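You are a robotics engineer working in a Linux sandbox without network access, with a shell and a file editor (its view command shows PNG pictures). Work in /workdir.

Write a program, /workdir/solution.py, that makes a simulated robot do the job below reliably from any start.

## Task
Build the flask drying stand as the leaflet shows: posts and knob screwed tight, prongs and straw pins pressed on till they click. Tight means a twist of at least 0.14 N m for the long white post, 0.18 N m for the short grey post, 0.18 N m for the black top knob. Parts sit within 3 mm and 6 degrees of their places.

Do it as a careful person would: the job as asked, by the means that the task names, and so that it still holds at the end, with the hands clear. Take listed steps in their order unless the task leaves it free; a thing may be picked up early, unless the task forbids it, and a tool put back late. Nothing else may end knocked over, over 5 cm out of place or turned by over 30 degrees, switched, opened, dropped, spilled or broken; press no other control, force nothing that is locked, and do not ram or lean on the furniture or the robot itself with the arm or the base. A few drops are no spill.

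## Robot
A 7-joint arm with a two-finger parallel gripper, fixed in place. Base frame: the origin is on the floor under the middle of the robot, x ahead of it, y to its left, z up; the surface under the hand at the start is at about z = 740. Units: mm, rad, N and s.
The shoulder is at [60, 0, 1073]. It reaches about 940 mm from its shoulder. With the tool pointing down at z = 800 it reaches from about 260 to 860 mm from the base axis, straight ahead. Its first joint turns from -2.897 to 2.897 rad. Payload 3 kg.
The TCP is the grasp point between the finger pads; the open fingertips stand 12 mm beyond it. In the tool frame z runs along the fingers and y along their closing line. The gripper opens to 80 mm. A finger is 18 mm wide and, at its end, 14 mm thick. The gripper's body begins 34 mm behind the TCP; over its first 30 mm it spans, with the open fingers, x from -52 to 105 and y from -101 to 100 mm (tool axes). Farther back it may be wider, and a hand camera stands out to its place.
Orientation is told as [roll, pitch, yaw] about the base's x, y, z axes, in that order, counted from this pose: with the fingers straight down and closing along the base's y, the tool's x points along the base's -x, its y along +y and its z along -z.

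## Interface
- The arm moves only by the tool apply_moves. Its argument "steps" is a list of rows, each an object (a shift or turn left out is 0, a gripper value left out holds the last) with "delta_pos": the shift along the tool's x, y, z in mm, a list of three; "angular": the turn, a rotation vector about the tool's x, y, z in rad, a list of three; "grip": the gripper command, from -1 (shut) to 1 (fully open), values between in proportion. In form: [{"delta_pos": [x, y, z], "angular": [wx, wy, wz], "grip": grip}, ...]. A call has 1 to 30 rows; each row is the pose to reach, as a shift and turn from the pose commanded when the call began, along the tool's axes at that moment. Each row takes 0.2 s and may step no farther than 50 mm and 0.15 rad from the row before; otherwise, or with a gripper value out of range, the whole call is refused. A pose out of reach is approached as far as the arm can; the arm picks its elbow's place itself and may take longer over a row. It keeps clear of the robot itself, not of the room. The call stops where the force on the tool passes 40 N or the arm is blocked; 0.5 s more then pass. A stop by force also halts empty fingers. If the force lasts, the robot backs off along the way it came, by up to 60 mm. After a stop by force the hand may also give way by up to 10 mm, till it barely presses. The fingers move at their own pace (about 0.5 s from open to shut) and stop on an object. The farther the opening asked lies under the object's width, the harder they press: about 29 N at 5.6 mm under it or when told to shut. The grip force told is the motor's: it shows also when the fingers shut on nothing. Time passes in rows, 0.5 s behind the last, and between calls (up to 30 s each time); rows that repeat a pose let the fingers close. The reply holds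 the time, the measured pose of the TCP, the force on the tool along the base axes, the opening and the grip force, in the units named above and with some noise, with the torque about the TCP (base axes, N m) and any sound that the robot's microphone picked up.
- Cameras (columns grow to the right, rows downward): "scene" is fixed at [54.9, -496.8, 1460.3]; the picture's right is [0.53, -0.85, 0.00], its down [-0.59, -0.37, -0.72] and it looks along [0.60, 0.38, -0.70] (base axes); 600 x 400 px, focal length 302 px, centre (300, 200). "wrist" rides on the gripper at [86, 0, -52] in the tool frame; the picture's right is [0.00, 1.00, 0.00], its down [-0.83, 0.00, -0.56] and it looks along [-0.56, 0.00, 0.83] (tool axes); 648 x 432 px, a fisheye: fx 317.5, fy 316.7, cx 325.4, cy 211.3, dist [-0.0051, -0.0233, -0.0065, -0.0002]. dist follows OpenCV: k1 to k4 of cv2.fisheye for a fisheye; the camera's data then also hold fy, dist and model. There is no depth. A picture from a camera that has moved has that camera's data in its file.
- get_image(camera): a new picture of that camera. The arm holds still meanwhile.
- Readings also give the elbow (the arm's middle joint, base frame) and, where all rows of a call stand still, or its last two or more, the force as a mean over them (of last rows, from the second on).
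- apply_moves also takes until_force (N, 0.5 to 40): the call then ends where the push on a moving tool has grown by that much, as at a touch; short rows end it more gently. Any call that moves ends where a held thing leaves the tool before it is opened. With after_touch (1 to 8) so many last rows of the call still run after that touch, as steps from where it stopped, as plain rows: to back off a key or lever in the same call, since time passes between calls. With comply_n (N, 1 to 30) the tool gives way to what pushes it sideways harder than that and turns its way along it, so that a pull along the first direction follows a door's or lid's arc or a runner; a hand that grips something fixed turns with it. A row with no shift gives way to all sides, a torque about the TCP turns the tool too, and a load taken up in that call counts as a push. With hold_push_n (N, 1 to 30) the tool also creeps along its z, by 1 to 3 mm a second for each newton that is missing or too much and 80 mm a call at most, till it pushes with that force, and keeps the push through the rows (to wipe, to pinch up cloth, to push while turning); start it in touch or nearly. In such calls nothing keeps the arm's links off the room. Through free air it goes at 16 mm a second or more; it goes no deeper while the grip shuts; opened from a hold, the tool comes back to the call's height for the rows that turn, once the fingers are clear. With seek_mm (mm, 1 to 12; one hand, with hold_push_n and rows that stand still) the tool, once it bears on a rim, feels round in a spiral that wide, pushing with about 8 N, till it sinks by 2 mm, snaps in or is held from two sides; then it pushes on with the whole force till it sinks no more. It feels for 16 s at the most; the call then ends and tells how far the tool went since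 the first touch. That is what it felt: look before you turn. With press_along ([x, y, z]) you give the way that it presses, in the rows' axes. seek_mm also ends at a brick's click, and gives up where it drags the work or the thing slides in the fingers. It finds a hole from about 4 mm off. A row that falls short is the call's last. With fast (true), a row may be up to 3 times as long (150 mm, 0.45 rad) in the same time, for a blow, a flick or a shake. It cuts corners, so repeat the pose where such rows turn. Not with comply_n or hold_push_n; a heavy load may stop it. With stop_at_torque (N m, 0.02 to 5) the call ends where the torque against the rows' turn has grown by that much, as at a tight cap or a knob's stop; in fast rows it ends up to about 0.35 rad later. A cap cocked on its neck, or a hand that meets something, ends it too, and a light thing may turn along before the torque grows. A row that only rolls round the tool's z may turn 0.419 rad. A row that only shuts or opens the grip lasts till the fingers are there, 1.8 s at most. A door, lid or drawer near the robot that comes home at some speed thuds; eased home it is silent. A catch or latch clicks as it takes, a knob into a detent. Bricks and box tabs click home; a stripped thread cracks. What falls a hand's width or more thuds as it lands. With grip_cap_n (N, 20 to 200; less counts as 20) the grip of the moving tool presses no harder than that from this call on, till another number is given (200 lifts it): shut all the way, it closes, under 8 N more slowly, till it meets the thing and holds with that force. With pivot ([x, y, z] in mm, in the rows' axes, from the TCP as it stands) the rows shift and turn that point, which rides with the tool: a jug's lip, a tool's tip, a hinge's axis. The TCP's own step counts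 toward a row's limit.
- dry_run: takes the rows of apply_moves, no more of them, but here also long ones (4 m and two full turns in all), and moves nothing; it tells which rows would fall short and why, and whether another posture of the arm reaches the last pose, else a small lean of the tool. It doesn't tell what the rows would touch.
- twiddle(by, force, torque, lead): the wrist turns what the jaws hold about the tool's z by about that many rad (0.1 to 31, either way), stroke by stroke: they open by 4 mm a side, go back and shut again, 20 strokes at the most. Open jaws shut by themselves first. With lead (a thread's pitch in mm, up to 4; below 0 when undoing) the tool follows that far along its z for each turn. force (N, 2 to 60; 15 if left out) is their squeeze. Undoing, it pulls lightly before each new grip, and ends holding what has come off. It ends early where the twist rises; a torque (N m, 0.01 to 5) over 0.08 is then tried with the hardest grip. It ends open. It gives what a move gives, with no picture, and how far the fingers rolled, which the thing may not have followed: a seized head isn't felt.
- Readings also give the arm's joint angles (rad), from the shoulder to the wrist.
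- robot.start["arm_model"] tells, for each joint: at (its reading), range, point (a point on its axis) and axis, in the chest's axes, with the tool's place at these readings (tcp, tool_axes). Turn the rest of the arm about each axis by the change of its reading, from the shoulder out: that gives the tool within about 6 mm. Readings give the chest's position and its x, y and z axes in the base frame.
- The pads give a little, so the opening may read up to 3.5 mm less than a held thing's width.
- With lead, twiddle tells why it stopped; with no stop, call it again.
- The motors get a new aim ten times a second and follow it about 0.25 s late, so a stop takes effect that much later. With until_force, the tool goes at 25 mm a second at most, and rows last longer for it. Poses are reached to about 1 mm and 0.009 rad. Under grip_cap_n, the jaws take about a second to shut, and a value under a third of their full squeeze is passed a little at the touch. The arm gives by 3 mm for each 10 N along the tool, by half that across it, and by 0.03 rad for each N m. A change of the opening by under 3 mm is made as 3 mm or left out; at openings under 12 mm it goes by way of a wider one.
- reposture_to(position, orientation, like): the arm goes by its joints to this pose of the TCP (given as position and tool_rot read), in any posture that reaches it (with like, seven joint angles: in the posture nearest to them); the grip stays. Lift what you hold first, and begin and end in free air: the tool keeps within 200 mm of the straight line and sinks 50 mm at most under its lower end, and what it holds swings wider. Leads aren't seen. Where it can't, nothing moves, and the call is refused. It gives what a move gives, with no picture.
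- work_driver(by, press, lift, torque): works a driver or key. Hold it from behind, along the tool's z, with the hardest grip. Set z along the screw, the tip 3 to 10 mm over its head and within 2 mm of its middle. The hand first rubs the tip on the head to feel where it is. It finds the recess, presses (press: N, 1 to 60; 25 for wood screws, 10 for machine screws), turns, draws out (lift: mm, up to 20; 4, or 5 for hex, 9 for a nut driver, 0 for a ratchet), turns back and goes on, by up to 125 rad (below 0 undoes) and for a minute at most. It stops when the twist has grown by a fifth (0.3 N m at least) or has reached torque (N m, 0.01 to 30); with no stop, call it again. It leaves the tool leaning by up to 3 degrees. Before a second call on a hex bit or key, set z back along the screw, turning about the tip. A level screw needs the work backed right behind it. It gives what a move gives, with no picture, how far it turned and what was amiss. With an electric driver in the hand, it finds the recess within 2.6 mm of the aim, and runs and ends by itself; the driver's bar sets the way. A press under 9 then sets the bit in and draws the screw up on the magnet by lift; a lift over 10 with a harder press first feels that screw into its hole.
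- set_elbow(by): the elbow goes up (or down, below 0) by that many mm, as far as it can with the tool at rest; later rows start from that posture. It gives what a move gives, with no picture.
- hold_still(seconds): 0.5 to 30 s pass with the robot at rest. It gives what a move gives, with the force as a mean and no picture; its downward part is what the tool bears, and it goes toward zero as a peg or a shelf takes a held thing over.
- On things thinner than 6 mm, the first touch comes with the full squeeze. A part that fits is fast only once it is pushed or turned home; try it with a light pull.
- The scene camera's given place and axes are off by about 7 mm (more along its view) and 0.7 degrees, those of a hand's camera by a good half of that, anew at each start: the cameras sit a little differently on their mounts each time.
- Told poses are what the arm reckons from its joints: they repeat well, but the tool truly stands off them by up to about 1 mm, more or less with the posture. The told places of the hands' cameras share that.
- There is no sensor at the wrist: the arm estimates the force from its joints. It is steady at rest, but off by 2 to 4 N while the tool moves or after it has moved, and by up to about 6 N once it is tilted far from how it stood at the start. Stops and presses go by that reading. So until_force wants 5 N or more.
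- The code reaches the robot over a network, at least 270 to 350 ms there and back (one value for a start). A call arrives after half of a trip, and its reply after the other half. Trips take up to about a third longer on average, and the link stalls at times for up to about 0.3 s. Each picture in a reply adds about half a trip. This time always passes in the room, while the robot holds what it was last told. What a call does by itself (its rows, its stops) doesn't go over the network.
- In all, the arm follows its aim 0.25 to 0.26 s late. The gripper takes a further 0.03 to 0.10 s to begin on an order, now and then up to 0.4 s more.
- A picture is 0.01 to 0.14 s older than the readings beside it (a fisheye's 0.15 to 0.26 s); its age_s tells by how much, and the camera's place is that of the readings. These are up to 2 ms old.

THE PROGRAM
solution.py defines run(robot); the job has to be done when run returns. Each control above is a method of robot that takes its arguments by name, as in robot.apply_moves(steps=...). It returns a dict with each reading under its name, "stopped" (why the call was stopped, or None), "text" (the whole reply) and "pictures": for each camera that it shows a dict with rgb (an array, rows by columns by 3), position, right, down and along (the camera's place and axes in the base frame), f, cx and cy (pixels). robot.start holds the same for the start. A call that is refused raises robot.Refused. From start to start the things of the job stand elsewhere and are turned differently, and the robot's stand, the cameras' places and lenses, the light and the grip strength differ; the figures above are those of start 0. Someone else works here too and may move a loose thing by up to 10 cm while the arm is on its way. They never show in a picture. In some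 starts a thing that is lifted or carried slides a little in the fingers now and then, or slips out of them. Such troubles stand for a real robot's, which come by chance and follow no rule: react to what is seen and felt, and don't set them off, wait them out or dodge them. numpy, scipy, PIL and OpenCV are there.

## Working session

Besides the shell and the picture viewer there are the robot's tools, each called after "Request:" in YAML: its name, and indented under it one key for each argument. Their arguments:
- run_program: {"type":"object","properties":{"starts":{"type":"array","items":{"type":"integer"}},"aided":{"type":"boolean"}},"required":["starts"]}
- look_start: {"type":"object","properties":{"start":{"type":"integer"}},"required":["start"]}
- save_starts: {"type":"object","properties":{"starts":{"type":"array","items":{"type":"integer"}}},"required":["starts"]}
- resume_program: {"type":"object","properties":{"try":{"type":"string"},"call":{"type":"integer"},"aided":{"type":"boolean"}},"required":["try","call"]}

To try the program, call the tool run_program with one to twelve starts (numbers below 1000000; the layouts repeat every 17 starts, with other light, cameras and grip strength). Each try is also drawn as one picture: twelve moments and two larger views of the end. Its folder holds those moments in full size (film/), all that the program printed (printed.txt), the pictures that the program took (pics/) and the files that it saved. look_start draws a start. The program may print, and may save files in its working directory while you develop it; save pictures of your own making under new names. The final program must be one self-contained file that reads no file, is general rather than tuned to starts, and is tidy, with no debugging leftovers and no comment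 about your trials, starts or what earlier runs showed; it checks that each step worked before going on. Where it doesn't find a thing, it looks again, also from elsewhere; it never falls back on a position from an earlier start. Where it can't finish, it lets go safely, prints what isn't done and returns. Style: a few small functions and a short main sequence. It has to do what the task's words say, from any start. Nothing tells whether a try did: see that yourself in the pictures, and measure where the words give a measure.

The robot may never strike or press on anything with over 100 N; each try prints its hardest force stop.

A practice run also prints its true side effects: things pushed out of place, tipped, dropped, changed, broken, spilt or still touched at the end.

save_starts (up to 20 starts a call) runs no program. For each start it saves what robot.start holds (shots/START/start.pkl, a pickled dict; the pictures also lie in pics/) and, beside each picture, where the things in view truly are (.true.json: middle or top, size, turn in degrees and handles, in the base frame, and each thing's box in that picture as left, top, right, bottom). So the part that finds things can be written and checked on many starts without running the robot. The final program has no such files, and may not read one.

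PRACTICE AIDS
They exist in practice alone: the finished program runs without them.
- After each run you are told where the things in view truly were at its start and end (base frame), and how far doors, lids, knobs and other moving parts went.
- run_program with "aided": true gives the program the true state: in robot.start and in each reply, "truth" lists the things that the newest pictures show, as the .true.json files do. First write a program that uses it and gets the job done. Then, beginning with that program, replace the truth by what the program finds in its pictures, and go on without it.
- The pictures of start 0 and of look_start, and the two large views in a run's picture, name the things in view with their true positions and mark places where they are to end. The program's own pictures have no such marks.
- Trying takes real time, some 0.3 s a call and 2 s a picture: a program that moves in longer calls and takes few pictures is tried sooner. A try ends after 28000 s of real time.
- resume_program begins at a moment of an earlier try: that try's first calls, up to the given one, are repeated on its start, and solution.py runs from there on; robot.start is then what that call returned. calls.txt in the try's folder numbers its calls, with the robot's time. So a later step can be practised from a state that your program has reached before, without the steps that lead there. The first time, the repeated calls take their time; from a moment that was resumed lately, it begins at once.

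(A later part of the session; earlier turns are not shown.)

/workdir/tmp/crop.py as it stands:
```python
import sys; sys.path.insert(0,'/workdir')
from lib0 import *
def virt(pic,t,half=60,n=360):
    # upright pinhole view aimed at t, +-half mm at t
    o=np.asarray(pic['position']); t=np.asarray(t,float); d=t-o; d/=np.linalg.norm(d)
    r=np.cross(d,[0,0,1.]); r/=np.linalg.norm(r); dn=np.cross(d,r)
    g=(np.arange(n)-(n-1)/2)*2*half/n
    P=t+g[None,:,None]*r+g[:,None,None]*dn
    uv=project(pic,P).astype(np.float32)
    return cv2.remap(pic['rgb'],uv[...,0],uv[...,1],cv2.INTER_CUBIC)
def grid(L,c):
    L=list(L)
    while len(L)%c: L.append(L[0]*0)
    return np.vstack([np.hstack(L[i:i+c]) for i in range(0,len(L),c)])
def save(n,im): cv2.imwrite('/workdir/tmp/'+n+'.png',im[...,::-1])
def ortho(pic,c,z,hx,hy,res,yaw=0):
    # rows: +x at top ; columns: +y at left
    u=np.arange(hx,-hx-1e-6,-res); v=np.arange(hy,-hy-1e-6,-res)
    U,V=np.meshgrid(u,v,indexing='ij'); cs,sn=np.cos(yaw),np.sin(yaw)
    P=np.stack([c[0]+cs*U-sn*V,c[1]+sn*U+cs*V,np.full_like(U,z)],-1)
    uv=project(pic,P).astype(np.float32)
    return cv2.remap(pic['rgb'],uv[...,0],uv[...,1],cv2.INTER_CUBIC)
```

```bash
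cd /workdir && cat src/b_vision.py
```

```text
# ---------------------------------------------------------------- seeing

OPPONENTS = np.array([[1, 0, 0], [-1, -1, 1], [0, 1, 0]], np.float32)    # red - green, blue - green, green


class View:
    """One picture of the wrist camera, with the pixels that are free to look through."""

    def __init__(self, picture, tool, opening, mount):
        self.light = cv2.GaussianBlur(picture["rgb"].astype(np.float32), (0, 0), 0.7) + 12
        self.colour = np.log(self.light) @ OPPONENTS
        self.centre = np.array([picture["cx"], picture["cy"]])
        self.focal = np.array([picture["f"], picture["fy"]])
        self.dist = np.r_[np.asarray(picture["dist"])[::-1], 1]
        self.told = np.eye(4)
        self.told[:3, :3] = Rotation.from_matrix(np.c_[picture["right"], picture["down"], picture["along"]]).as_matrix()
        self.told[:3, 3] = picture["position"]
        self.tool = tool
        self.set_mount(mount)
        rows, columns = np.indices(self.light.shape[:2])
        self.free = (np.hypot(columns - self.centre[0], rows - self.centre[1]) < self.focal[0]).astype(np.uint8)
        self.free[[0, 1, -2, -1]] = 0
        self.hide(apply(tool, piece) for piece in fingers(opening + 2) + fingers(opening) + [PALM])
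        self.past_fingers = self.free

    def set_mount(self, mount):
        self.inverse = np.linalg.inv(self.told @ frame(*mount))

    def project(self, points):
        local = apply(self.inverse, points)
        radius = np.hypot(local[..., 0], local[..., 1]) + 1e-9
        angle = np.minimum(np.arctan2(radius, local[..., 2]), 1.3)
        scale = angle * np.polyval(self.dist, angle ** 2) / radius
        return self.centre + self.focal * local[..., :2] * scale[..., None]

    def read(self, image, pixels):
        flat = pixels.reshape(-1, pixels.shape[-2], 2).astype(np.float32)
        return cv2.remap(image, flat, None, cv2.INTER_LINEAR).reshape(pixels.shape[:-1] + image.shape[2:])

    def flatten(self, points):
        local = apply(self.inverse, points)
        return local[:, :2] / np.maximum(local[:, 2:], 1.0)

    def rim(self, piece, spacing):
        """Points all round the silhouette of a convex piece, so many pixels apart, and the way along it."""
        corners = piece[cv2.convexHull(self.flatten(piece).astype(np.float32), returnPoints=False).ravel()]
        corners = np.vstack([corners, corners[:1]])
        run = np.r_[0, np.cumsum(np.linalg.norm(np.diff(self.project(corners), axis=0), axis=1) + 1e-9)]
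        stops = np.linspace(0, run[-1], max(8, int(run[-1] / spacing)) * 2 + 1)[1::2]
        side = np.searchsorted(run, stops) - 1
        along = corners[side + 1] - corners[side]
        return corners[side] + along * ((stops - run[side]) / np.diff(run)[side])[:, None], along

    def covers(self, piece, points):
        hull = cv2.convexHull(self.flatten(piece).astype(np.float32))[:, 0]
        edge = np.roll(hull, -1, 0) - hull
        offset = self.flatten(points)[:, None] - hull
        inward = (edge[:, 0] * offset[..., 1] - edge[:, 1] * offset[..., 0]) / (np.hypot(*edge.T) + 1e-12)
        return inward.min(1) > -0.003

    def hide(self, pieces):
        for piece in pieces:
            polygon = np.round(self.project(self.rim(piece, 3)[0])).astype(np.int32)
            cv2.fillPoly(self.free, [polygon], 0)

    def look_past(self, things):
        """Leaves these things, and no others, out of the free pixels."""
        self.free = self.past_fingers.copy()
        self.hide(piece for thing in things for piece in thing.pieces())

    def outline(self, thing, spacing=3, marks=True):
        """The visible edge points of a thing, their outward normals in the picture, and which belong to marks."""
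        pieces = thing.pieces()
        if not self.read(self.free, self.project(pieces[0])[None]).any():
            return np.zeros((0, 3)), np.zeros((0, 2)), np.zeros(0, bool)
        marks = [apply(thing.frame, mark) for mark in thing.kind.marks if marks]
        found = []
        for piece in pieces[:len(thing.kind.body)] + marks:
            points, along = self.rim(piece, spacing)
            is_mark = any(piece is mark for mark in marks)
            others = [] if is_mark else [other for other in pieces if other is not piece]
            keep = ~np.any([self.covers(other, points) for other in others] + [np.zeros(len(points))], 0)
            found.append(np.c_[points, along, np.full(len(points), is_mark)][keep])
        points, along, is_mark = np.hsplit(np.vstack(found), [3, 6])
        pixels = self.project(points)
        normals = (self.project(points + 1e-3 * along) - pixels)[:, ::-1] * [1, -1]
        normals /= np.linalg.norm(normals, axis=1)[:, None] + 1e-12
        keep = self.read(self.free, np.stack([pixels + 2 * normals, pixels - 2 * normals])).all(0)
        return points[keep], normals[keep], is_mark[keep, 0] > 0

    def step(self, pixels, normals, gap):
        """The change of colour from just outside an edge to just inside it."""
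        return self.read(self.colour, pixels - gap * normals) - self.read(self.colour, pixels + gap * normals)


def any_edge(step, is_mark):
    """How plainly a change of colour shows an edge; marks must be darker inside."""
    return np.where(is_mark, -step[..., 2], np.linalg.norm(step * [4, 4, 1], axis=-1))


def table_edge(step, is_mark):
    """The same against the table, which is bluer than everything on it."""
    return np.where(is_mark, -step[..., 2], 2.5 * (step[..., 0] - step[..., 1]))


def scores(thing, views, motions, cue, slack):
    """For each motion of the thing, the share of its outline that lies within slack (mm) of an edge."""
    found = []
    for view in views:
        gap = max(1.5, slack * view.focal[0] / np.linalg.norm(apply(view.inverse, thing.at)))
        points, normals, is_mark = view.outline(thing, max(3, gap), marks=slack < 1.5)
        if len(points):
            found.append(np.tanh(cue(view.step(view.project(apply(motions, points)), normals, gap), is_mark) / 0.3))
    return np.hstack(found + [np.zeros((len(motions), 4))]).mean(1)


def quality(thing, views, cue=table_edge):
    return scores(thing, views, np.eye(4)[None], cue, 0)[0]


def search(thing, views, spans, pivot=None, cue=table_edge):
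    """Moves the thing to its best match within spans (x, y, z, yaw, pitch, roll) about the pivot frame."""
    spans = np.array(spans, float)
    while spans[:3].max() > 2:
        about = frame(*thing.at) if pivot is None else pivot
        motions = about @ frames(grid(*[np.linspace(-s, s, 9) if s else [0] for s in spans])) @ np.linalg.inv(about)
        thing.frame = motions[np.argmax(scores(thing, views, motions, cue, spans[:3].max() / 6))] @ thing.frame
        spans /= 3


def edges_near(view, thing, reach):
    """For each outline point, the best edge within so many pixels: (points, normals, pixels, weights)."""
    points, normals, is_mark = view.outline(thing, 2)
    if not len(points):
        return points, normals, normals, np.zeros(0)
    offsets = np.arange(-reach - 0.75, reach + 0.8, 0.25)
    pixels = view.project(points)
    across = view.read(view.light, pixels + offsets[:, None, None] * normals)
    power = any_edge((across[:-6] - across[6:]) / (across.mean(0) + 1) @ OPPONENTS, is_mark)
    offsets = offsets[3:-3]
    best = np.argmax(power * np.exp(-0.3 * (offsets[:, None] / reach) ** 2), 0)
    weights = np.clip(power[best, np.arange(len(best))] / 0.3, 0, 1) * (np.abs(offsets[best]) < reach)
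    return points, normals, pixels + offsets[best, None] * normals, weights


def misses(view, edges, motion):
    points, normals, pixels, weights = edges
    return ((view.project(apply(motion, points)) - pixels) * normals).sum(1) * weights


def solve(residuals, scale):
    """Robust least squares, with a weak pull toward zero; scale is each unknown's likely size."""
    scale = np.array(scale, float)
    return scale * least_squares(lambda q: np.r_[residuals(q * scale), 0.3 * q], 0 * scale, loss="soft_l1", f_scale=0.4).x


def refine(thing, views, spans, pivot=None):
    """Fits the outline to the nearest edges to a fraction of a pixel."""
    for reach in (3, 2):
        about = frame(*thing.at) if pivot is None else pivot
        edges = [edges_near(view, thing, reach) for view in views]

        def motion(shift):
            return about @ frame(*shift) @ np.linalg.inv(about)

        best = solve(lambda shift: np.hstack([misses(v, e, motion(shift)) for v, e in zip(views, edges)]), spans)
        thing.frame = motion(best) @ thing.frame


def on_table(kind, span):
    """Spans for a thing that can only slide and turn on the table."""
    size = np.abs(np.vstack(kind.body)[:, :2]).max()
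    return span, span, 0, min(0.4, span / size) if kind.period else 0, 0, 0


def locate(thing, views, span):
    """Sharpens the place of a thing that is known to within span; tells whether it shows there."""
    search(thing, views, on_table(thing.kind, span), cue=any_edge)
    refine(thing, views, on_table(thing.kind, 3))
    return quality(thing, views, any_edge) > 0.6


def calibrate(base, views):
    """Finds how the camera truly sits on its mount from views of the base, and corrects the base."""
    alone = [Thing(BASE, base.frame) for _ in views]
    for view, thing in zip(views, alone):
        search(thing, [view], (12, 12, 12, 0, 0, 0))
        refine(thing, [view], (3, 3, 3, 0.02, 0.02, 0.02))
    for _ in range(2):
        edges = [edges_near(view, thing, 2) for view, thing in zip(views, alone)]

        def residuals(unknown):
            for view in views:
                view.set_mount(unknown[:6])
            moved = base.frame @ frame(*unknown[6:])
            return np.hstack([misses(v, e, moved @ np.linalg.inv(t.frame)) for v, e, t in zip(views, edges, alone)])

        best = solve(residuals, (4, 4, 4, 0.01, 0.01, 0.01, 4, 4, 0, 0.02))
        residuals(best)
        base.frame = base.frame @ frame(*best[6:])
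        alone = [Thing(BASE, base.frame) for _ in views]
    return best[:6]


class TableMap:
    """How much less blue than the table the views show each place of a plane just above it."""

    xs, ys = np.arange(240, 1040, 3.0), np.arange(-740, 740, 3.0)

    def __init__(self, views, height):
        points = grid(self.xs, self.ys, [TABLE + height]).reshape(len(self.xs), -1, 3)
        self.layers = [(view, view.project(points)) for view in views]
        warmth = self.warmth()
        areas = ndimage.label(ndimage.binary_opening((warmth < 0.15) & (warmth != 0), iterations=4))[0]
        bare = np.argwhere(areas == 1 + np.bincount(areas.ravel())[1:].argmax())[:, ::-1].astype(np.int32)
        self.inland = 3 * ndimage.distance_transform_edt(cv2.fillConvexPoly(0 * warmth, cv2.convexHull(bare), 1))

    def warmth(self):
        total = seen = 0
        for view, pixels in self.layers:
            free = view.read(view.free, pixels) > 0
            warmth = view.read(view.colour[..., 0] - view.colour[..., 1], pixels)
            total = total + free * (warmth - np.percentile(warmth[free], 30))
            seen = seen + free
        return (total / np.maximum(seen, 1)).astype(np.float32)

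    def spots(self, radius):
        """Places where a patch of about this radius stands out from its surroundings, the plainest first."""
        warmth = self.warmth()
        inner, smooth = (cv2.GaussianBlur(warmth, (0, 0), radius * k / 3) for k in (0.45, 0.2))
        ring = lathe(((1.3 * radius + 9) / 3, 0))[::3, :2].round()
        lift = inner - np.percentile([ndimage.shift(smooth, way, order=0, mode="nearest") for way in ring], 70, 0)
        i, j = np.nonzero((lift == ndimage.maximum_filter(lift, int(radius / 2) | 1)) & (lift > 0.025) & (self.inland > 20))
        return [(self.xs[i[k]], self.ys[j[k]]) for k in np.argsort(-lift[i, j])]


def colour_of(thing, views):
    steps = [view.step(view.project(p[~m]), n[~m], 2.5) for view in views for p, n, m in [view.outline(thing)] if (~m).any()]
    step = np.median(np.vstack(steps), 0) if steps else np.zeros(3)
    return min(COLOURS, key=lambda name: np.linalg.norm((step - COLOURS[name]) * [1, 1, 0.15]))


def likeness(thing, views):
    """How well the views show this very thing here, from 0 to 1."""
    if colour_of(thing, views) != thing.kind.colour or quality(thing, views) < 0.25:
        return 0.0
    return quality(thing, views, any_edge)


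def best_guess(guesses, views, span):
    for guess in guesses:
        search(guess, views, on_table(guess.kind, span))
    best = max(guesses, key=lambda guess: quality(guess, views) + quality(guess, views, any_edge))
    refine(best, views, on_table(best.kind, 3))
    return best


def find_parts(table, views, known, wanted):
    """Looks all over the table for the wanted kinds, each as often as it is listed."""
    found = []
    for kind in filter(wanted.count, PARTS):
        for view in views:
            view.look_past(known + found)
        yaws = np.arange(0, kind.period or 0.1, 0.55)
        guesses = [best_guess([Thing(kind, frame(*spot, TABLE, yaw)) for yaw in yaws], views, max(0.8 * kind.radius, 16))
                   for spot in table.spots(kind.radius)[:6 if kind.radius > 40 else 14]]
        taken = []
        for match, guess in sorted(((likeness(guess, views), guess) for guess in guesses), key=lambda pair: -pair[0]):
            if match > 0.7 and all(np.linalg.norm(guess.at - other.at) > 20 for other in found + taken):
                taken.append(guess)
        found += taken[:wanted.count(kind)]
    return found
```

```bash
cd /workdir && cat src/c_reach.py src/d_arm.py
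```

```text
# ---------------------------------------------------------------- reach and room

REACH = 713.0          # from the shoulder to the wrist
TIGHT, ROOMY = 6.0, 16.0
UPWARD = np.array([[0, 0, z, 0, 0] for z in (0, 15, 30, 60, 90, 120)], float)


def unit(vectors):
    return vectors / np.linalg.norm(vectors, axis=-1, keepdims=True)


def azimuth(points):
    return np.arctan2(points[..., 1] - SHOULDER[1], points[..., 0] - SHOULDER[0])


def limbs(poses):
    """Where the elbow and the wrist are, the wrist's hinge axis and its bend, for each pose."""
    along = (frames(poses) @ FINGERS_DOWN)[:, :3, 2]
    flange = poses[:, :3] - 207 * along - SHOULDER
    hinge = unit(np.cross(along, flange))
    wrist = flange - 88 * np.cross(hinge, along)
    span = np.minimum(np.linalg.norm(wrist, axis=1), 719)[:, None]
    ahead = unit(wrist)
    up = unit([0, 0, 1] - ahead * ahead[:, 2:])
    part = (span ** 2 + 326.6 ** 2 - 392.8 ** 2) / (2 * span)
    elbow = part * ahead + np.sqrt(np.maximum(326.6 ** 2 - part ** 2, 0)) * up
    forearm = unit(unit(wrist - elbow) - 0.21 * up)
    bend = np.arctan2((np.cross(along, forearm) * hinge).sum(1), (along * forearm).sum(1))
    return elbow + SHOULDER, wrist + SHOULDER, hinge, bend


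def attainable(poses):
    _, wrist, _, bend = limbs(poses)
    span, roll = np.linalg.norm(wrist - SHOULDER, axis=1), azimuth(wrist) - poses[:, 3]
    inward, sideways = np.sin(poses[:, 4]) * [np.cos(roll), np.sin(roll)]
    return ((span > 260) & (span < REACH) & (roll > -3.35) & (roll < 1.7) & (inward < 0.45) & (np.abs(sideways) < 0.45)
            & (bend > np.where(np.abs(sideways) < 0.15, -0.35, 0.25)))


def within_reach(poses):
    """The poses, each drawn toward the robot as far as is needed."""
    poses = np.array(poses, float)
    for _ in range(3):
        wrist = limbs(poses)[1] - SHOULDER
        poses[:, :2] -= np.maximum(np.linalg.norm(wrist, axis=1) - REACH, 0)[:, None] * unit(wrist[:, :2])
    return poses


def between(start, end, stride):
    """Poses on the straight way to the end, at most stride apart; a stride of 42 also turns 0.13 rad."""
    count = max(np.linalg.norm(end[:3] - start[:3]), 323 * np.linalg.norm(end[3:] - start[3:])) / stride
    return np.linspace(start, end, int(count) + 2)[1:]


@lru_cache
def hand_skin(opening):
    return np.vstack([skin(HOUSING, 9), skin(fingers(opening), 5)])


class Room:
    """Tells how much air there is between the arm and some things on the table."""

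    def __init__(self, things):
        points = np.vstack([apply(thing.frame, thing.kind.skin) for thing in things])
        self.tree, self.top = cKDTree(points, balanced_tree=False), points[:, 2].max()

    def distances(self, points, limit):
        found = np.full(points.shape[:-1], float(limit))
        near = points[..., 2] < self.top + limit
        found[near] = np.minimum(self.tree.query(points[near], distance_upper_bound=limit)[0], limit)
        return found

    def gaps(self, poses, load):
        """The least gap at each pose, for the forearm and for the points of load in the tool's frame."""
        elbow, wrist, hinge, _ = limbs(poses)
        balls = np.stack([wrist + share * (elbow - wrist) + side * hinge
                          for share, side in product((0, 0.15, 0.3, 0.45, 0.7, 1), (-45, 0, 45))], 1)
        points = apply(frames(poses) @ FINGERS_DOWN, load)
        gaps = np.minimum(self.distances(points, 25).min(1), self.distances(balls, 90).min(1) - 65)
        return np.where(points[..., 2].min(1) > TABLE + 1, gaps, 0)

    def gaps_along(self, poses, way, load):
        swept = within_reach((poses[:, None] + way).reshape(-1, 5))
        return self.gaps(swept, load).reshape(len(poses), -1).min(1)

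    def ranked(self, poses, way, opening):
        """The poses that the arm can take and leave along the way, as (gap, pose) with the best first."""
        poses = poses[attainable(poses) & attainable(poses + way[1])] if len(poses) else poses
        if not len(poses):
            return []
        gaps = self.gaps_along(poses, way, hand_skin(opening))
        order = np.argsort(1.5 * np.abs(poses[:, 3] - azimuth(poses)) - gaps)
        return [(gaps[k], poses[k]) for k in order if gaps[k] >= TIGHT]

    def route(self, start, end, load):
        """Up, across and down, as low as it can be done with air to spare."""
        for height in np.arange(max(start[2], end[2], TABLE + 60), 1250, 25):
            first, last = (np.r_[pose[:2], height, pose[3:]] for pose in (start, end))
            across = within_reach(np.vstack([first, between(first, last, 20)]))
            lowest = apply(frames(across) @ FINGERS_DOWN, load)[..., 2].min()
            if lowest > TABLE + 20 and self.gaps(across, load).min() >= ROOMY:
                return first, last
        raise Trouble("no free way for the arm")


# ---------------------------------------------------------------- choosing how to take and place a part

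STYLES = [(sign * pitch, 0) for pitch in (0, 0.08, 0.16, 0.3, 0.45, 0.6, 0.78, 0.95) for sign in (1, -1)][1:] + [(0.78, 6), (0.95, 7)]
YAWS = np.radians(np.arange(-100, 200, 10))


def opening_for(kind):
    return kind.width + 18


def grips(thing, style, yaws):
    """Tool poses that take the thing in a style: a pitch, and how far short of it the tool stays."""
    pitch, short = style
    point = apply(thing.frame, thing.kind.grip)
    point[2] = max(point[2], point[2] + (12 * np.cos(pitch) + 9 * abs(np.sin(pitch)) - 12) * (point[2] < TABLE + 25))
    return np.array([[*point + short * np.array([np.cos(yaw), np.sin(yaw), 0]), yaw, pitch] for yaw in yaws])


def holding(hold, point, yaws):
    """Tool poses that stand a held thing upright on a point; hold is its frame in the tool's."""
    poses = grid([0], [0], [0], yaws, [np.arctan2(hold[0, 2], -hold[2, 2])])
    poses[:, :3] = point - apply(frames(poses) @ FINGERS_DOWN, hold[None, :3, 3])[:, 0]
    return poses


def yaws_for(hold, goal, period):
    """The tool's yaws that give a held thing the goal's heading."""
    if not period:
        return azimuth(goal[:3, 3]) + YAWS
    level = tool_frame(holding(hold, np.zeros(3), [0])[0]) @ hold
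    return wrap(heading(goal) - heading(level), period) + period * np.arange(-2, 3)


@dataclass
class Move:
    thing: Thing
    style: tuple
    pick: np.ndarray
    place: np.ndarray
    way: np.ndarray
    gap: float

    def passes(self, place):
        """Whether the hand or the forearm comes over this place on the table."""
        _, wrist, _, _ = limbs(np.array([self.pick, self.place]))
        return np.linalg.norm(np.vstack([wrist[:, :2], self.pick[:2], self.place[:2]]) - place[:2, 3], axis=1).min() < 160

    def hindered_by(self, other):
        room, hand = Room([other]), hand_skin(opening_for(self.thing.kind))
        return min(room.gaps_along(self.pick[None], UPWARD, hand), room.gaps_along(self.place[None], self.way, hand)) < 12


def plan_move(thing, room, goals, goal_room, period, way, styles):
    """The straightest grip, and the first of the goals, that leave the arm enough room; or None."""
    kind, moves = thing.kind, []
    yaws = heading(thing.frame) + np.pi * np.arange(-2, 3) if kind is TRAY else azimuth(thing.at) + YAWS
    for style in styles:
        for pick_gap, pick in room.ranked(grips(thing, style, yaws), UPWARD, opening_for(kind))[:None if period else 1]:
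            hold = np.linalg.inv(tool_frame(pick)) @ thing.frame
            places = (goal_room.ranked(holding(hold, goal[:3, 3], yaws_for(hold, goal, period)), way, opening_for(kind))
                      for goal in goals)
            for place_gap, place in next(filter(None, places), [])[:1]:
                moves.append(Move(thing, style, pick, place, way, min(pick_gap, place_gap)))
        if any(move.gap >= 9 for move in moves):
            break
    return max(moves, key=lambda move: move.gap - 5 * abs(move.style[0]) - 0.7 * abs(move.place[3]), default=None)


# ---------------------------------------------------------------- the arm

class Arm:
    """The robot, moved by tool poses, with its latest readings and what it holds."""

    def __init__(self, robot):
        self.robot = robot
        self.opening = 80.0
        self.mount = np.zeros(6)
        self.held = None        # a Thing, with its frame in the tool's
        self.clicked = False
        self.note(robot.start, np.eye(4))

    def note(self, reply, aim):
        """Takes in the readings. Rows count from the aim, unless the tool has clearly ended elsewhere."""
        self.reply = reply
        roll, pitch, yaw = reply["tool_rot"]
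        self.tool = frame(*reply["position"], yaw, pitch, roll) @ FINGERS_DOWN
        off = np.abs(self.tool - aim) > [0.012, 0.012, 0.012, 0.9]
        off[:3, :3] = off[:3, :3].any()
        self.aim, self.on_aim = np.where(off, self.tool, aim), not off.any()
        near = azimuth(self.tool[:3, 3]) - reply["joint angles"][6]
        self.pose = np.r_[reply["position"], near + wrap(yaw - near), pitch]
        self.clicked |= "heard: snap" in reply["text"]

    def rows(self, rows, **limits):
        """Runs rows of (shift, turn) in the tool's axes; tells why they stopped, if they did."""
        grip = self.opening / 40 - 1
        steps = [{"delta_pos": list(map(float, row[:3])), "angular": list(map(float, row[3:])), "grip": grip} for row in rows]
        last = frame(*rows[-1][:3])
        last[:3, :3] = Rotation.from_rotvec(rows[-1][3:]).as_matrix()
        self.note(self.robot.apply_moves(steps=steps, **limits), self.aim @ last)
        if self.held and not self.grips(self.held.kind):
            kind, self.held = self.held.kind, None
            raise Trouble(f"the {kind.name} slipped out of the fingers")
        return self.reply["stopped"]

    def follow(self, poses, **limits):
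        for first in range(0, len(poses), 22):
            moves = np.linalg.inv(self.aim) @ frames(poses[first:first + 22]) @ FINGERS_DOWN
            stopped = self.rows(np.c_[moves[:, :3, 3], Rotation.from_matrix(moves[:, :3, :3]).as_rotvec()], **limits)
            if stopped:
                return stopped

    def move(self, *corners, stride=42):
        """Goes through free air from corner to corner."""
        ends = np.vstack([self.pose, *corners])
        legs = [np.vstack([between(a, b, stride), b]) for a, b in zip(ends, ends[1:])]
        poses = within_reach(np.vstack(legs))
        stopped = self.follow(poses)
        if stopped or np.abs((self.pose - poses[-1]) / [8, 8, 8, 0.08, 0.08]).max() > 1:
            raise Trouble(f"the arm did not get through: {stopped or 'out of its reach'}")

    def settle(self, pose):
        """Goes exactly to a pose close by."""
        for _ in range(3):
            self.move(pose, stride=12)
            if self.on_aim:
                break

    def travel(self, pose, room):
        load = hand_skin(max(self.opening, self.reply["grip_width"]) // 4 * 4 + 4)
        if self.held:
            load = np.vstack([load, apply(self.held.frame, self.held.kind.skin)])
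        self.move(*room.route(self.pose, pose, load), pose)

    def advance(self, pose, force=10, stride=1.6):
        """Goes gently toward the pose, till it is there or a touch stops it twice at one place."""
        for _ in range(8):
            before = self.pose
            if not self.follow(between(before, pose, stride), until_force=force) or np.abs(self.pose - before).max() < 1.5:
                break

    def jaws(self, opening):
        self.opening = opening
        self.rows(np.zeros((1, 6)))

    def grips(self, kind):
        return abs(self.reply["grip_width"] - (kind.width - 1.1)) < 2

    def release(self):
        kind, self.held = self.held.kind, None
        self.jaws(opening_for(kind))

    def press(self, force):
        self.rows(np.zeros((4, 6)), hold_push_n=force, press_along=list(map(float, -self.tool[2, :3])))

    def roll(self, by, lead=0.0, **limits):
        """Turns about the tool's own axis, following a thread of this lead."""
        turns = np.linspace(0, by, int(abs(by) / 0.4) + 2)[1:]
        return self.rows(np.outer(turns, [0, 0, lead / (2 * np.pi), 0, 0, 1]), **limits)

    def look(self):
        picture = self.robot.get_image(camera="wrist")["pictures"]["wrist"]
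        return View(picture, self.tool, self.reply["grip_width"], self.mount)
```

```bash
cd /workdir && cat src/e_bench.py src/f_steps.py src/z_dev.py
```

```text
# ---------------------------------------------------------------- what is on the table

OVERVIEW = np.array([(500, 330, 1080, 0, 0.3), (520, 0, 1080, 0, 0.3), (500, -330, 1080, 0, 0.3),
                     (660, -330, 1080, 0, 0), (680, 0, 1080, 0, 0), (660, 330, 1080, 0, 0)])
ELSEWHERE = [(0, 0, 0, 0, 0), (50, 130, -20, 0.6, 0), (50, -130, -20, -0.6, 0)]
OVER_BASE = np.array([(-70, 0, 230, 0, -0.2), (0, 0, 230, 1.4, 0.15), (0, 0, 230, -1.4, 0.15), (0, 0, 185, 0, 0.3)])


class Bench:
    """The base, the leaflet, the loose parts and the steps that are done."""

    def __init__(self):
        self.base = self.leaflet = self.table = None
        self.loose, self.done = [], []

    def fitted(self, steps):
        return [Thing(step.kind, self.base.frame @ step.seat) for step in steps]

    def fixed(self):
        return [self.base, self.leaflet] + self.fitted(self.done)

    def without(self, thing=None):
        return [other for other in self.fixed() + self.loose if other is not thing]

    def in_lane(self, points):
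        """Which points lie where the tray slides in."""
        u, v, _ = apply(np.linalg.inv(self.base.frame), points).T
        return (u > -240) & (u < -85) & (np.abs(v) < 72)

    def free_places(self, thing):
        """Frames on the table where the thing could wait, the handiest first."""
        i, j = np.nonzero(self.table.inland[::8, ::8] > 140)
        points = np.c_[self.table.xs[8 * i], self.table.ys[8 * j], np.full(len(i), TABLE)]
        others = np.vstack([apply(other.frame, other.kind.skin) for other in self.without(thing)])
        air = cKDTree(others[:, :2]).query(points[:, :2])[0] - np.linalg.norm(thing.kind.skin[:, :2], axis=1).max()
        u, v, _ = apply(np.linalg.inv(self.base.frame), points).T
        radius, way = np.linalg.norm((points - SHOULDER)[:, :2], axis=1), np.linalg.norm(points - thing.at, axis=1)
        cost = 0.3 * way + 2 * np.maximum(75 - air, 0) + 4 * np.maximum(radius - 730, 0) + 2 * np.maximum(380 - radius, 0)
        usable = (air > 25) & (way > 40) & (points[:, 0] > 330) & (np.abs(v) > np.where(u < -200, 150, 240))
        return [frame(*points[k]) for k in np.argsort(cost) if usable[k]]

    def confirm(self, view, target=None):
        """Checks that the loose parts near the camera are where they were, and sharpens the target's place."""
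        for thing in sorted(self.loose, key=lambda thing: thing is not target):
            if np.linalg.norm(apply(view.inverse, thing.at)) > 420 and thing is not target:
                continue
            view.look_past(self.without(thing))
            hidden = len(view.outline(thing)[0]) < (10 if thing is target else 30)
            if not hidden and not locate(thing if thing is target else Thing(thing.kind, thing.frame), [view], 7):
                raise Trouble(f"the {thing.kind.name} is not where it was")


def look_from(arm, poses):
    views = []
    for pose in poses:
        arm.move(pose)
        views.append(arm.look())
    return views


def find_base(arm, bench):
    """Finds the base and the leaflet, and how the camera sits; returns the views of the whole table."""
    arm.jaws(80)
    views = []
    for shift in ELSEWHERE:
        views += look_from(arm, OVERVIEW + shift)
        guesses = [Thing(BASE, frame(*spot, TABLE)) for spot in TableMap(views, 38).spots(140)[:3]]
        bench.base = guesses and best_guess(guesses, views, 60)
        if guesses and quality(bench.base, views) > 0.3:
            break
    else:
        raise Trouble("the base is nowhere to be seen")
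    arm.mount = calibrate(bench.base, views + look_from(arm, OVER_BASE + [*bench.base.at, 0, 0]))
    for view in views:
        view.look_past([bench.base])
    bench.leaflet = best_guess([Thing(LEAFLET, bench.base.frame @ frame(145, v)) for v in (-60, 0, 60)], views, 50)
    return views


def take_stock(arm, bench, views=()):
    """Finds every part that is not yet fitted, from more places as long as one is missing."""
    wanted = [step.kind for step in STEPS if step not in bench.done]
    for shift in ELSEWHERE:
        if not views or any(shift):
            arm.jaws(80)
            arm.move(np.r_[arm.pose[:2], max(arm.pose[2], 1060), arm.pose[3:]])
            views = [*views, *look_from(arm, OVERVIEW + shift)]
        for view in views:
            view.look_past(bench.fitted(bench.done))
        locate(bench.base, views, 20)
        for view in views:
            view.look_past(bench.fixed())
        bench.table = TableMap(views, 10)
        bench.loose = find_parts(bench.table, views, bench.fixed(), wanted)
        if len(bench.loose) == len(wanted):
            break


# ---------------------------------------------------------------- moving parts about

def raised(pose, by):
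    return pose + [0, 0, by, 0, 0]


def pick_up(arm, bench, move):
    thing, pick = move.thing, move.pick
    arm.jaws(opening_for(thing.kind))
    arm.travel(raised(pick, 120), Room(bench.without()))
    for lift in (120, 45):
        if lift < 120:
            arm.move(raised(pick, lift), stride=20)
        before = heading(thing.frame)
        bench.confirm(arm.look(), thing)
        pick = grips(thing, move.style, [pick[3] + wrap(heading(thing.frame) - before)])[0]
    arm.move(raised(pick, 12), stride=12)
    arm.settle(pick)
    arm.jaws(0)
    hold = np.linalg.inv(arm.tool) @ thing.frame
    hold[1, 3] -= apply(hold, thing.kind.grip)[1]
    if not arm.grips(thing.kind):
        raise Trouble(f"the fingers did not get the {thing.kind.name}")
    bench.loose.remove(thing)
    arm.held = Thing(thing.kind, hold)
    arm.move(raised(pick, 15), stride=8)


def see_held(arm, view):
    """Corrects where the held part sits in the fingers; tells whether it is still as it was taken."""
    view.look_past([])
    seen = Thing(arm.held.kind, arm.tool @ arm.held.frame)
    before = seen.at.copy()
    if seen.kind is TRAY:
        search(seen, [view], (4, 0, 0, 0, 0, 0), seen.frame, any_edge)
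        return quality(seen, [view], any_edge) > 0.5
    search(seen, [view], on_table(seen.kind, 3), cue=any_edge)
    refine(seen, [view], on_table(seen.kind, 1.5))
    arm.held.frame = np.linalg.inv(arm.tool) @ seen.frame
    return np.linalg.norm(seen.at - before) < 3 and quality(seen, [view], any_edge) > 0.5


def set_aside(arm, bench, place):
    """Stands the held part on the table."""
    arm.travel(raised(place, 25), Room(bench.without()))
    view = arm.look()
    see_held(arm, view)
    arm.move(raised(place, 8), stride=8)
    arm.advance(raised(place, -1))
    standing = arm.tool @ arm.held.frame
    bench.loose.append(Thing(arm.held.kind, frame(*standing[:2, 3], TABLE, heading(standing))))
    arm.release()
    arm.move(raised(arm.pose, 30), stride=12)


def make_way(arm, bench, things, plan, waiting=()):
    """A move that plan finds for one of the things, after parking whatever hinders it; or None."""
    for _ in range(6 if len(waiting) < 3 else 0):
        move = next(filter(None, (plan(thing, Room(bench.without(thing))) for thing in things)), None)
        if move:
            return move
        move = next(filter(None, (plan(thing, Room(bench.fixed())) for thing in things)), None)
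        hindering = [other for other in bench.loose if move and other is not move.thing and move.hindered_by(other)]
        if not hindering:
            return None
        park(arm, bench, hindering[0], (*waiting, move))
        things = [thing for thing in things if thing in bench.loose]


def park(arm, bench, thing, waiting=()):
    """Moves a part to a free place, out of the way of the moves that are waiting."""
    def plan(part, room):
        places = [place for place in bench.free_places(part) if not any(move.passes(place) for move in waiting)]
        return plan_move(part, room, places, Room(bench.without(part)), 0, UPWARD, STYLES)

    move = make_way(arm, bench, [thing], plan, waiting)
    if not move:
        raise Trouble(f"the {thing.kind.name} cannot be reached")
    pick_up(arm, bench, move)
    set_aside(arm, bench, move.place)


def clear_the_way(arm, bench):
    """Parks the parts that stand in the tray's way, or that the growing stand would shut in."""
    for thing in list(bench.loose):
        if thing.kind is TRAY or thing not in bench.loose:
            continue
        turn = max(k for k, step in enumerate(STEPS) if step.kind is thing.kind)
        later = Room([bench.base, bench.leaflet] + bench.fitted(STEPS[:turn]))
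        picks = (later.ranked(grips(thing, style, azimuth(thing.at) + YAWS), UPWARD, opening_for(thing.kind)) for style in STYLES)
        if bench.in_lane(apply(thing.frame, thing.kind.skin)).any() or not any(gap > 10 for found in picks for gap, _ in found):
            park(arm, bench, thing)


def fetch(arm, bench, step):
    """Picks up a part for the step in a grip that suits its seat; returns the tool's yaw at the seat."""
    def plan(part, room):
        return plan_move(part, room, [goal], room, step.kind.period, step.way(bench.base), styles)

    goal = bench.base.frame @ step.seat
    styles = [style for style in STYLES if abs(style[0]) <= step.lean and not style[1]]
    for _ in range(4):
        parts = sorted((thing for thing in bench.loose if thing.kind is step.kind), key=lambda t: np.linalg.norm(t.at - goal[:3, 3]))
        if not parts:
            raise Trouble(f"no {step.kind.name} is to be seen")
        move = make_way(arm, bench, parts, plan)
        if move:
            pick_up(arm, bench, move)
            return move.place[3]
        park(arm, bench, next(thing for thing in bench.loose if thing.kind is step.kind))
    raise Trouble(f"no grip on the {step.kind.name} suits its seat")


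def seated(arm, bench, step, yaw):
    """The tool's pose, near this yaw, with the held part on its seat."""
    goal = bench.base.frame @ step.seat
    if step.kind.period:
        yaw = min(yaws_for(arm.held.frame, goal, step.kind.period), key=lambda other: abs(other - yaw))
    return holding(arm.held.frame, goal[:3, 3], [yaw])[0]


def line_up(arm, bench, step, yaw):
    """Brings the held part just before its seat by sight; returns the tool's pose with the part seated."""
    entry = seated(arm, bench, step, yaw) + step.entry(bench.base)
    arm.travel(raised(entry, max(25, TABLE + 150 - entry[2])), Room(bench.without()))
    for close in (False, True):
        if close:
            arm.move(seated(arm, bench, step, yaw) + step.entry(bench.base), stride=14)
        view = arm.look()
        if not see_held(arm, view):
            raise Trouble(f"the {step.kind.name} slid in the fingers")
        view.look_past(bench.loose + bench.fitted(bench.done) + [Thing(step.kind, arm.tool @ arm.held.frame)])
        if step.kind is not TRAY and not locate(bench.base, [view], 7):
            raise Trouble("the base is not where it was")
    seat = seated(arm, bench, step, yaw)
    arm.settle(seat + step.entry(bench.base))
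    return seat


# ---------------------------------------------------------------- fitting

def engage(arm, step, seat, coax=0):
    """Lowers the part over its stud; where it lands on the rim, tries again a little to each side."""
    around = [(radius * np.cos(turn), radius * np.sin(turn)) for radius in (2.2, 4) for turn in np.arange(6) * 2.1 + radius]
    for shift in [(0, 0)] + around:
        aim = seat + [*shift, 0, 0, 0]
        if any(shift):
            arm.move(np.r_[arm.pose[:2], seat[2] + step.guide + 3, seat[3:]], stride=4)
            arm.settle(raised(aim, step.guide + 3))
        arm.advance(raised(aim, -1.5))
        if coax:
            arm.press(coax)
        if arm.pose[2] - seat[2] < step.guide - 3:
            return
    raise Trouble(f"the {step.kind.name} does not go on")


def slide_in(arm, step, seat):
    entry = arm.pose
    arm.advance(seat + 0.03 * (seat - entry), force=7, stride=4)
    if np.linalg.norm(arm.pose[:2] - seat[:2]) > 5:
        arm.move(entry, stride=10)
        raise Trouble("the tray does not go into its slot")


def put_on(arm, step, seat):
    engage(arm, step, seat)
    if arm.pose[2] - seat[2] > 1.5:
        arm.press(10)
    if arm.pose[2] - seat[2] > 2:
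        raise Trouble(f"the {step.kind.name} sticks on its way down")


def push_on(arm, step, seat):
    engage(arm, step, seat, coax=16)
    if arm.pose[2] - seat[2] > 1:
        arm.press(22)
    if arm.pose[2] - seat[2] > 2:
        raise Trouble(f"the {step.kind.name} does not go home")


def click_on(arm, step, seat):
    arm.clicked = False
    engage(arm, step, seat)
    for force in (16, 22, 28, 32):
        if not arm.clicked:
            arm.press(force)
    if not arm.clicked:
        raise Trouble(f"the {step.kind.name} does not click")


def screw_on(arm, step, seat):
    """Turns the part home stroke by stroke, till two strokes in a row end on a firm twist."""
    engage(arm, step, seat, coax=6)
    axis, height, firm = (arm.tool @ arm.held.frame)[:2, 3], arm.pose[2], 0
    arm.release()
    arm.settle(np.r_[axis, height, arm.pose[3], 0])
    for stroke in range(16):
        arm.roll(-3.2 - arm.reply["joint angles"][6])
        arm.settle(np.r_[axis, max(height - 0.9 * stroke, seat[2]), arm.pose[3], 0])
        arm.jaws(0)
        if not arm.grips(step.kind):
            raise Trouble(f"the {step.kind.name} came off its thread")
        firm = firm + 1 if arm.roll(1.6 if firm else 4.7, lead=1.25, stop_at_torque=0.25) else 0
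        if firm == 2:
            arm.roll(0.7)
        arm.jaws(opening_for(step.kind))
        if firm == 2:
            return
    raise Trouble(f"the {step.kind.name} does not get tight")


@dataclass(eq=False)
class Step:
    kind: Kind
    seat: np.ndarray      # in the base's frame
    fit: object
    guide: float          # how far before its seat the part meets its stud or slot
    lean: float           # the most that the tool may lean while fitting it

    def entry(self, base):
        back = -base.frame[:3, 0] if self.fit is slide_in else np.array([0, 0, 1])
        return np.r_[(self.guide + 4) * back, 0, 0]

    def way(self, base):
        return np.vstack([np.outer((0.1, 0.5), self.entry(base)), self.entry(base) + UPWARD])


PRONGS = [(45, -112), (45, 112), (-45, -112), (-45, 112)]
STEPS = [Step(TRAY, frame(-29, 0, 10), slide_in, 114, 0.3),
         Step(LONG_POST, frame(40, 0, 38), screw_on, 12, 0),
         Step(DISH, frame(40, 0, 116), put_on, 32, 0.45),
         Step(GREY_POST, frame(40, 0, 136), screw_on, 12, 0),
         Step(HANGER, frame(40, 0, 188, 0.03), put_on, 32, 0.45),
         Step(KNOB, frame(40, 0, 208), screw_on, 12, 0),
         Step(CUP, frame(-50, 0, 38), put_on, 12, 0.6),
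         *[Step(PIN, frame(-58, v, 38), click_on, 13, 0.45) for v in (-56, 56)],
         *[Step(PRONG, frame(u, v, 38), click_on, 13.5, 0.6) for u, v in PRONGS],
         *[Step(TIP, frame(u, v, 166), push_on, 11, 0.6) for u, v in PRONGS]]


def carry_out(arm, bench, step):
    if step.kind is TRAY:
        clear_the_way(arm, bench)
    yaw = fetch(arm, bench, step)
    step.fit(arm, step, line_up(arm, bench, step, yaw))
    if arm.held:
        arm.release()
    bench.done.append(step)
    arm.move(raised(arm.pose, 45), stride=12)


def recover(arm, bench):
    """Frees the hand, standing a held part on the table, and lifts it clear."""
    if not arm.held:
        arm.jaws(max(arm.opening, min(arm.reply["grip_width"] + 18, 80)))
    arm.move(raised(arm.pose, 45), stride=12)
    if arm.held:
        held, room = Thing(arm.held.kind, arm.tool @ arm.held.frame), Room(bench.without())
        places = (room.ranked(holding(arm.held.frame, goal[:3, 3], yaws_for(arm.held.frame, goal, 0)), UPWARD, opening_for(held.kind))
                  for goal in bench.free_places(held))
        set_aside(arm, bench, next(filter(None, places))[0][1])


def run(robot):
    arm, bench = Arm(robot), Bench()
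    try:
        take_stock(arm, bench, find_base(arm, bench))
        for step in STEPS:
            for attempt in range(3):
                try:
                    carry_out(arm, bench, step)
                    break
                except Trouble as trouble:
                    print(f"Trying again: {trouble}.")
                    recover(arm, bench)
                    take_stock(arm, bench)
            if step not in bench.done:
                raise Trouble(f"the {step.kind.name} could not be fitted")
    except (Trouble, robot.Refused) as trouble:
        print(f"Stopped: {trouble}.")
    arm.move(np.r_[arm.pose[:2], 1060, arm.pose[3:]], OVERVIEW[1])
    left = [step.kind.name for step in STEPS if step not in bench.done]
    print(f"Not done: {', '.join(left)}." if left else "The stand is built.")


# DEV ONLY
import time as _time, traceback as _tb
_log = open("log.txt", "w"); _state = {"n": 0, "pics": 0}
np.set_printoptions(precision=2, suppress=True, linewidth=200)
def LOG(*a):
    print(f"[{_state['n']:4d} p{_state['pics']:3d} t{_state.get('t', 0):6.1f}]", *a, file=_log); _log.flush()
class _Spy:
    def __init__(self, robot): self._r = robot; self.start = robot.start; self.Refused = robot.Refused
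    def __getattr__(self, name):
        f = getattr(self._r, name)
        def call(**k):
            r = f(**k); _state['n'] += 1; _state['t'] = r.get('time', _state.get('t', 0))
            if name == 'get_image': _state['pics'] += 1; LOG('    pic')
            else:
                heard = r['text'][r['text'].find('heard'):].split('\n')[0] if 'heard' in r['text'] else ''
                LOG('    ', name[:5], len(k.get('steps', [])), {a: b for a, b in k.items() if a not in ('steps', 'press_along')} or '', np.array(r['position']), np.array(r['tool_rot']), 'F', np.array(r['force']).round(0), 'Tz', r['wrist_torque'][2], 'w', r['grip_width'], 'j', np.array(r['joint angles'])[[2, 4, 5, 6]], r['stopped'] or '', heard)
            return r
        return call
def _wrap(name, show):
    f = globals()[name]
    def g(*a, **k):
        LOG('>', name, show(*a, **k))
        try: r = f(*a, **k)
        except Trouble as e: LOG('!', name, e); raise
        if name in ('see_held', 'line_up', 'fetch'): LOG('<', name, r, a[0].held.frame[:3, 3] if a[0].held else '')
        if name == 'take_stock':
            LOG('< base', a[1].base.at, heading(a[1].base.frame), 'leaflet', a[1].leaflet.at, 'mount', a[0].mount)
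            for t in a[1].loose: LOG('<  ', t.kind.name, t.at, round(heading(t.frame), 2))
        if name == 'line_up': LOG('< base', a[1].base.at, round(heading(a[1].base.frame), 4))
        return r
    globals()[name] = g
_wrap('carry_out', lambda arm, b, s: (STEPS.index(s), s.kind.name))
_wrap('pick_up', lambda arm, b, m: (m.thing.kind.name, m.thing.at, m.style, m.pick, m.place, round(m.gap)))
for _n in ('set_aside', 'see_held', 'line_up', 'engage', 'recover', 'take_stock', 'fetch'):
    _wrap(_n, lambda *a, **k: '')
import pickle as _pk
_B = []; _snaps = []
_binit = Bench.__init__
def _bi(self): _binit(self); _B.append(self)
Bench.__init__ = _bi
_look = Arm.look
def _lk(self):
    import sys
    v = _look(self); b = _B[0]; fr = sys._getframe(1)
    dump = lambda ts: [(t.kind.name, t.frame.copy()) for t in ts if t]
    tgt = fr.f_locals.get('thing')
    _snaps.append(dict(pic=_state['pics'], by=fr.f_code.co_name, tool=self.tool.copy(), w=self.reply['grip_width'], mount=self.mount.copy(), held=dump([self.held]),
                       fixed=dump(b.fixed() if b.leaflet else []), loose=dump(b.loose), target=b.loose.index(tgt) if tgt in b.loose else None, done=len(b.done)))
    _pk.dump(_snaps, open('snaps.pkl', 'wb'))
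    return v
Arm.look = _lk
_confirm = Bench.confirm
def _cf(self, view, target=None):
    try: _confirm(self, view, target)
    except Trouble as e:
        LOG('! confirm', e)
        if not LENIENT: raise
    if target: LOG('< target', target.at, round(heading(target.frame), 3))
Bench.confirm = _cf
LENIENT = False
_run = run
def run(robot):
    try: _run(_Spy(robot))
    except Exception: LOG(_tb.format_exc()); print('CRASH')
    LOG('cpu', _time.process_time())
```

```bash
cd /workdir && ls runs | tail -12 && ls runs/020_start2 runs/020_start2/pics | head -40 && cat tmp/dv.py && cat tmp/t13.py && cat tmp/lg tmp/before tmp/sub.py
```

```text
018_start4
018_start5
018_start6
018_start7
018_start8
019_start4
020_start1
020_start2
020_start3
020_start4
020_start7
020_start8
runs/020_start2:
calls.txt
film
film.png
log.txt
pics
printed.txt
snaps.pkl
solution.py

runs/020_start2/pics:
000_scene.json
000_scene.png
000_wrist.json
000_wrist.png
003_wrist.json
003_wrist.png
006_wrist.json
006_wrist.png
008_wrist.json
008_wrist.png
011_wrist.json
011_wrist.png
013_wrist.json
013_wrist.png
016_wrist.json
016_wrist.png
019_wrist.json
019_wrist.png
021_wrist.json
021_wrist.png
025_wrist.json
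025_wrist.png
027_wrist.json
027_wrist.png
032_wrist.json
032_wrist.png
035_wrist.json
035_wrist.png
042_wrist.json
import sys,pickle,json,glob,importlib,os
sys.path.insert(0,'/workdir/tmp')
src=''.join(open(f).read() for f in sorted(glob.glob('/workdir/src/[a-y]_*.py')))
exec(compile(src,'all','exec'))
from crop import save, grid as tile
from st import truth
np.set_printoptions(precision=2,suppress=True,linewidth=200)
def tool_of(p):
    A=np.c_[p['right'],p['down'],p['along']]; C=np.array([[0,1,0],[-0.8290,0,-0.5592],[-0.5592,0,0.8290]]).T
    T=np.eye(4); T[:3,:3]=Rotation.from_matrix(A@C.T).as_matrix(); T[:3,3]=np.array(p['position'])-T[:3,:3]@[86,0,-52]; return T
def mkview(p,mount=np.zeros(6),w=80):
    v=View(p,tool_of(p),w,mount); v.rgb=p['rgb']; return v
def loadpic(f):
    j=json.load(open(f.replace('.png','.json'))); j['rgb']=cv2.imread(f)[...,::-1].copy(); return j
def zoom(v,things,n=420,half=None,edges=False):
    P=np.vstack(things[0].pieces()[:len(things[0].kind.body)]); uv=v.project(P); c=(uv.min(0)+uv.max(0))/2; half=half or (uv.max(0)-uv.min(0)).max()/2*1.25+4
    s=n/2/half; M=np.array([[-s,0,n/2+s*c[0]],[0,-s,n/2+s*c[1]]])
    im=cv2.warpAffine(v.rgb,M,(n,n),flags=cv2.INTER_CUBIC)
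    for t in things:
        p,nn,m=v.outline(t,half/25)
        for q in v.project(p): cv2.circle(im,tuple(np.round((M@[*q,1])*16).astype(int)),18,(255,0,0),-1,cv2.LINE_AA,4)
    return im
def overlay(v,things):
    im=v.rgb.copy(); im[v.free==0]//=2
    for t in things:
        for q in v.project(v.outline(t)[0]): 
            x,y=np.round(q).astype(int)
            if 0<=x<648 and 0<=y<432: im[y,x]=(255,0,0)
    return im[::-1,::-1].copy()
from scipy.spatial import cKDTree
def measure(v,t,reach=2.5):
    p,n,px,w=edges_near(v,t,reach); k=w>0.5; return px[k],n[k]
def icp(v,t,obs):
    px,n0=obs
    if not len(px): return np.zeros(0)
    p,n,m=v.outline(t,1); uv=v.project(p); d,i=cKDTree(np.c_[uv,3*n]).query(np.c_[px,3*n0]); return np.clip(((uv[i]-px)*n[i]).sum(1),-4,4)
def survey_of(s):
    m=np.load(f'/workdir/tmp/m{s}.npy'); P=pickle.load(open(f'/workdir/runs/011_start{s}/P.pkl','rb'))
    return [mkview(p,m[:6]) for p in P],Thing(BASE,frame(m[6],m[7],740,m[8]))

NAMES={'green prong tip':TIP,'brush cup':CUP,'green lid dish':DISH,'flask prong':PRONG,'straw pin':PIN,'long white post':LONG_POST,'short grey post':GREY_POST,'white drip tray':TRAY,'black top knob':KNOB,'seal hanger':HANGER}
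DBG=[]
K={k.name:k for k in PARTS+(BASE,LEAFLET)}
def world(s): return [Thing(K[n],f) for n,f in pickle.load(open(f'/workdir/tmp/w{s}.pkl','rb'))]
def topview(W,title='',extra=None,sc=0.55):
    im=np.full((int(760*sc),int(1200*sc),3),255,np.uint8); c=W[0].at
    px=lambda P:np.c_[(c[1]+600-P[:,1])*sc,(c[0]+280-P[:,0])*sc].astype(np.int32)
    col={'light':(150,150,150),'dark':(0,0,0),'green':(40,130,60),'lime':(100,230,0),'orange':(255,130,0)}
    for t in W:
        for p in t.pieces(): cv2.fillConvexPoly(im,cv2.convexHull(px(p)),(80,80,255) if t.kind is PRONG else (220,220,160) if t.kind is LEAFLET else col[t.kind.colour])
    if extra is not None:
        for q in px(extra): cv2.circle(im,tuple(q),0,(255,0,0))
    cv2.circle(im,tuple(px(SHOULDER[None])[0]),int(795*sc),(255,0,0)); cv2.putText(im,title,(5,20),0,0.6,(0,0,0)); return im
def snaps(run,by=None):
    d=f'/workdir/runs/{run}'; F=sorted(glob.glob(d+'/pics/*_wrist.png')); mk=lambda L:[Thing(K[n],f.copy()) for n,f in L]
    for s in pickle.load(open(d+'/snaps.pkl','rb')):
        if by and s['by'] not in by: continue
        p=loadpic(F[s['pic']]); v=View(p,s['tool'],s['w'],s['mount']); v.rgb=p['rgb']
        s=dict(s,fixed=mk(s['fixed']),loose=mk(s['loose']),held=(mk(s['held']) or [None])[0]); s['view']=v
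        yield s
from dv import *
for run in sys.argv[1:]:
  print(run); last=None
  for s in snaps(run,['line_up','set_aside','pick_up']):
    if s['by']=='pick_up': last=None; continue
    if last is not None: continue
    last=1
    v=s['view']; t=Thing(s['held'].kind,s['tool']@s['held'].frame); f0=t.frame.copy(); v.look_past([]); q0=quality(t,[v],any_edge)
    L=np.array([[1,0,0,0],[0,1,0,0],[0,0,1,0],[0,0,0,1.]]); piv=frame(*s['tool'][:3,3],np.arctan2(-s['tool'][0,1],s['tool'][1,1]))
    a=Thing(t.kind,f0); search(a,[v],(3,2,0,0,0,0),piv,any_edge); refine(a,[v],(2,1,0,0.05 if t.kind is HANGER else 0,0,0),piv); qa=quality(a,[v],any_edge)
    b=Thing(t.kind,f0); search(b,[v],(3,1,9,0,0,0),piv,any_edge); refine(b,[v],(1.5,1,3,0.05 if t.kind is HANGER else 0,0.02,0),piv); qb=quality(b,[v],any_edge)
    inv=np.linalg.inv(piv); d=lambda x:(inv@x.frame)[:3,3]-(inv@f0)[:3,3]
    print('  %3d %-10s %-16s q0 %.2f xy'%(s['pic'],s['by'],t.kind.name,q0),d(a)[:2].round(1),'%.2f'%qa,' xyz',d(b).round(1),'tilt %.2f'%np.arcsin((inv@b.frame)[0,2]),'%.2f'%qb,'<<<' if np.abs(d(b)).max()>2 else '')
#!/bin/bash
# lg run_start pattern after [occurrence]
f=/workdir/runs/$1/log.txt; n=$(grep -n -- "$2" $f | sed -n "${4:-1}p" | cut -d: -f1); sed -n "$n,$((n+$3))p" $f | sed -E 's/ +/ /g; s/array//g; s/stopped in row ([0-9]+): the force on the tool changed.*as the tool got/TOUCH\1/; s/stopped in row ([0-9]+): the torque grew.*measured one/TORQUE\1/' | cut -c1-${W:-190}
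#!/bin/bash
# before run_start pattern count [occurrence]
f=/workdir/runs/$1/log.txt; n=$(grep -n -- "$2" $f | sed -n "${4:-1}p" | cut -d: -f1); sed -n "$((n-$3)),$((n+1))p" $f | sed -E 's/ +/ /g; s/array//g; s/stopped in row ([0-9]+): the force on the tool changed.*as the tool got/TOUCH\1/; s/stopped in row ([0-9]+): the torque grew.*measured one/TORQUE\1/' | cut -c1-${W:-190}
def sub(p,*pairs):
    p='/workdir/src/'+p; s=open(p).read()
    for a,b in pairs:
        assert s.count(a)==1,(p,a,s.count(a))
        s=s.replace(a,b)
    open(p,'w').write(s)
```

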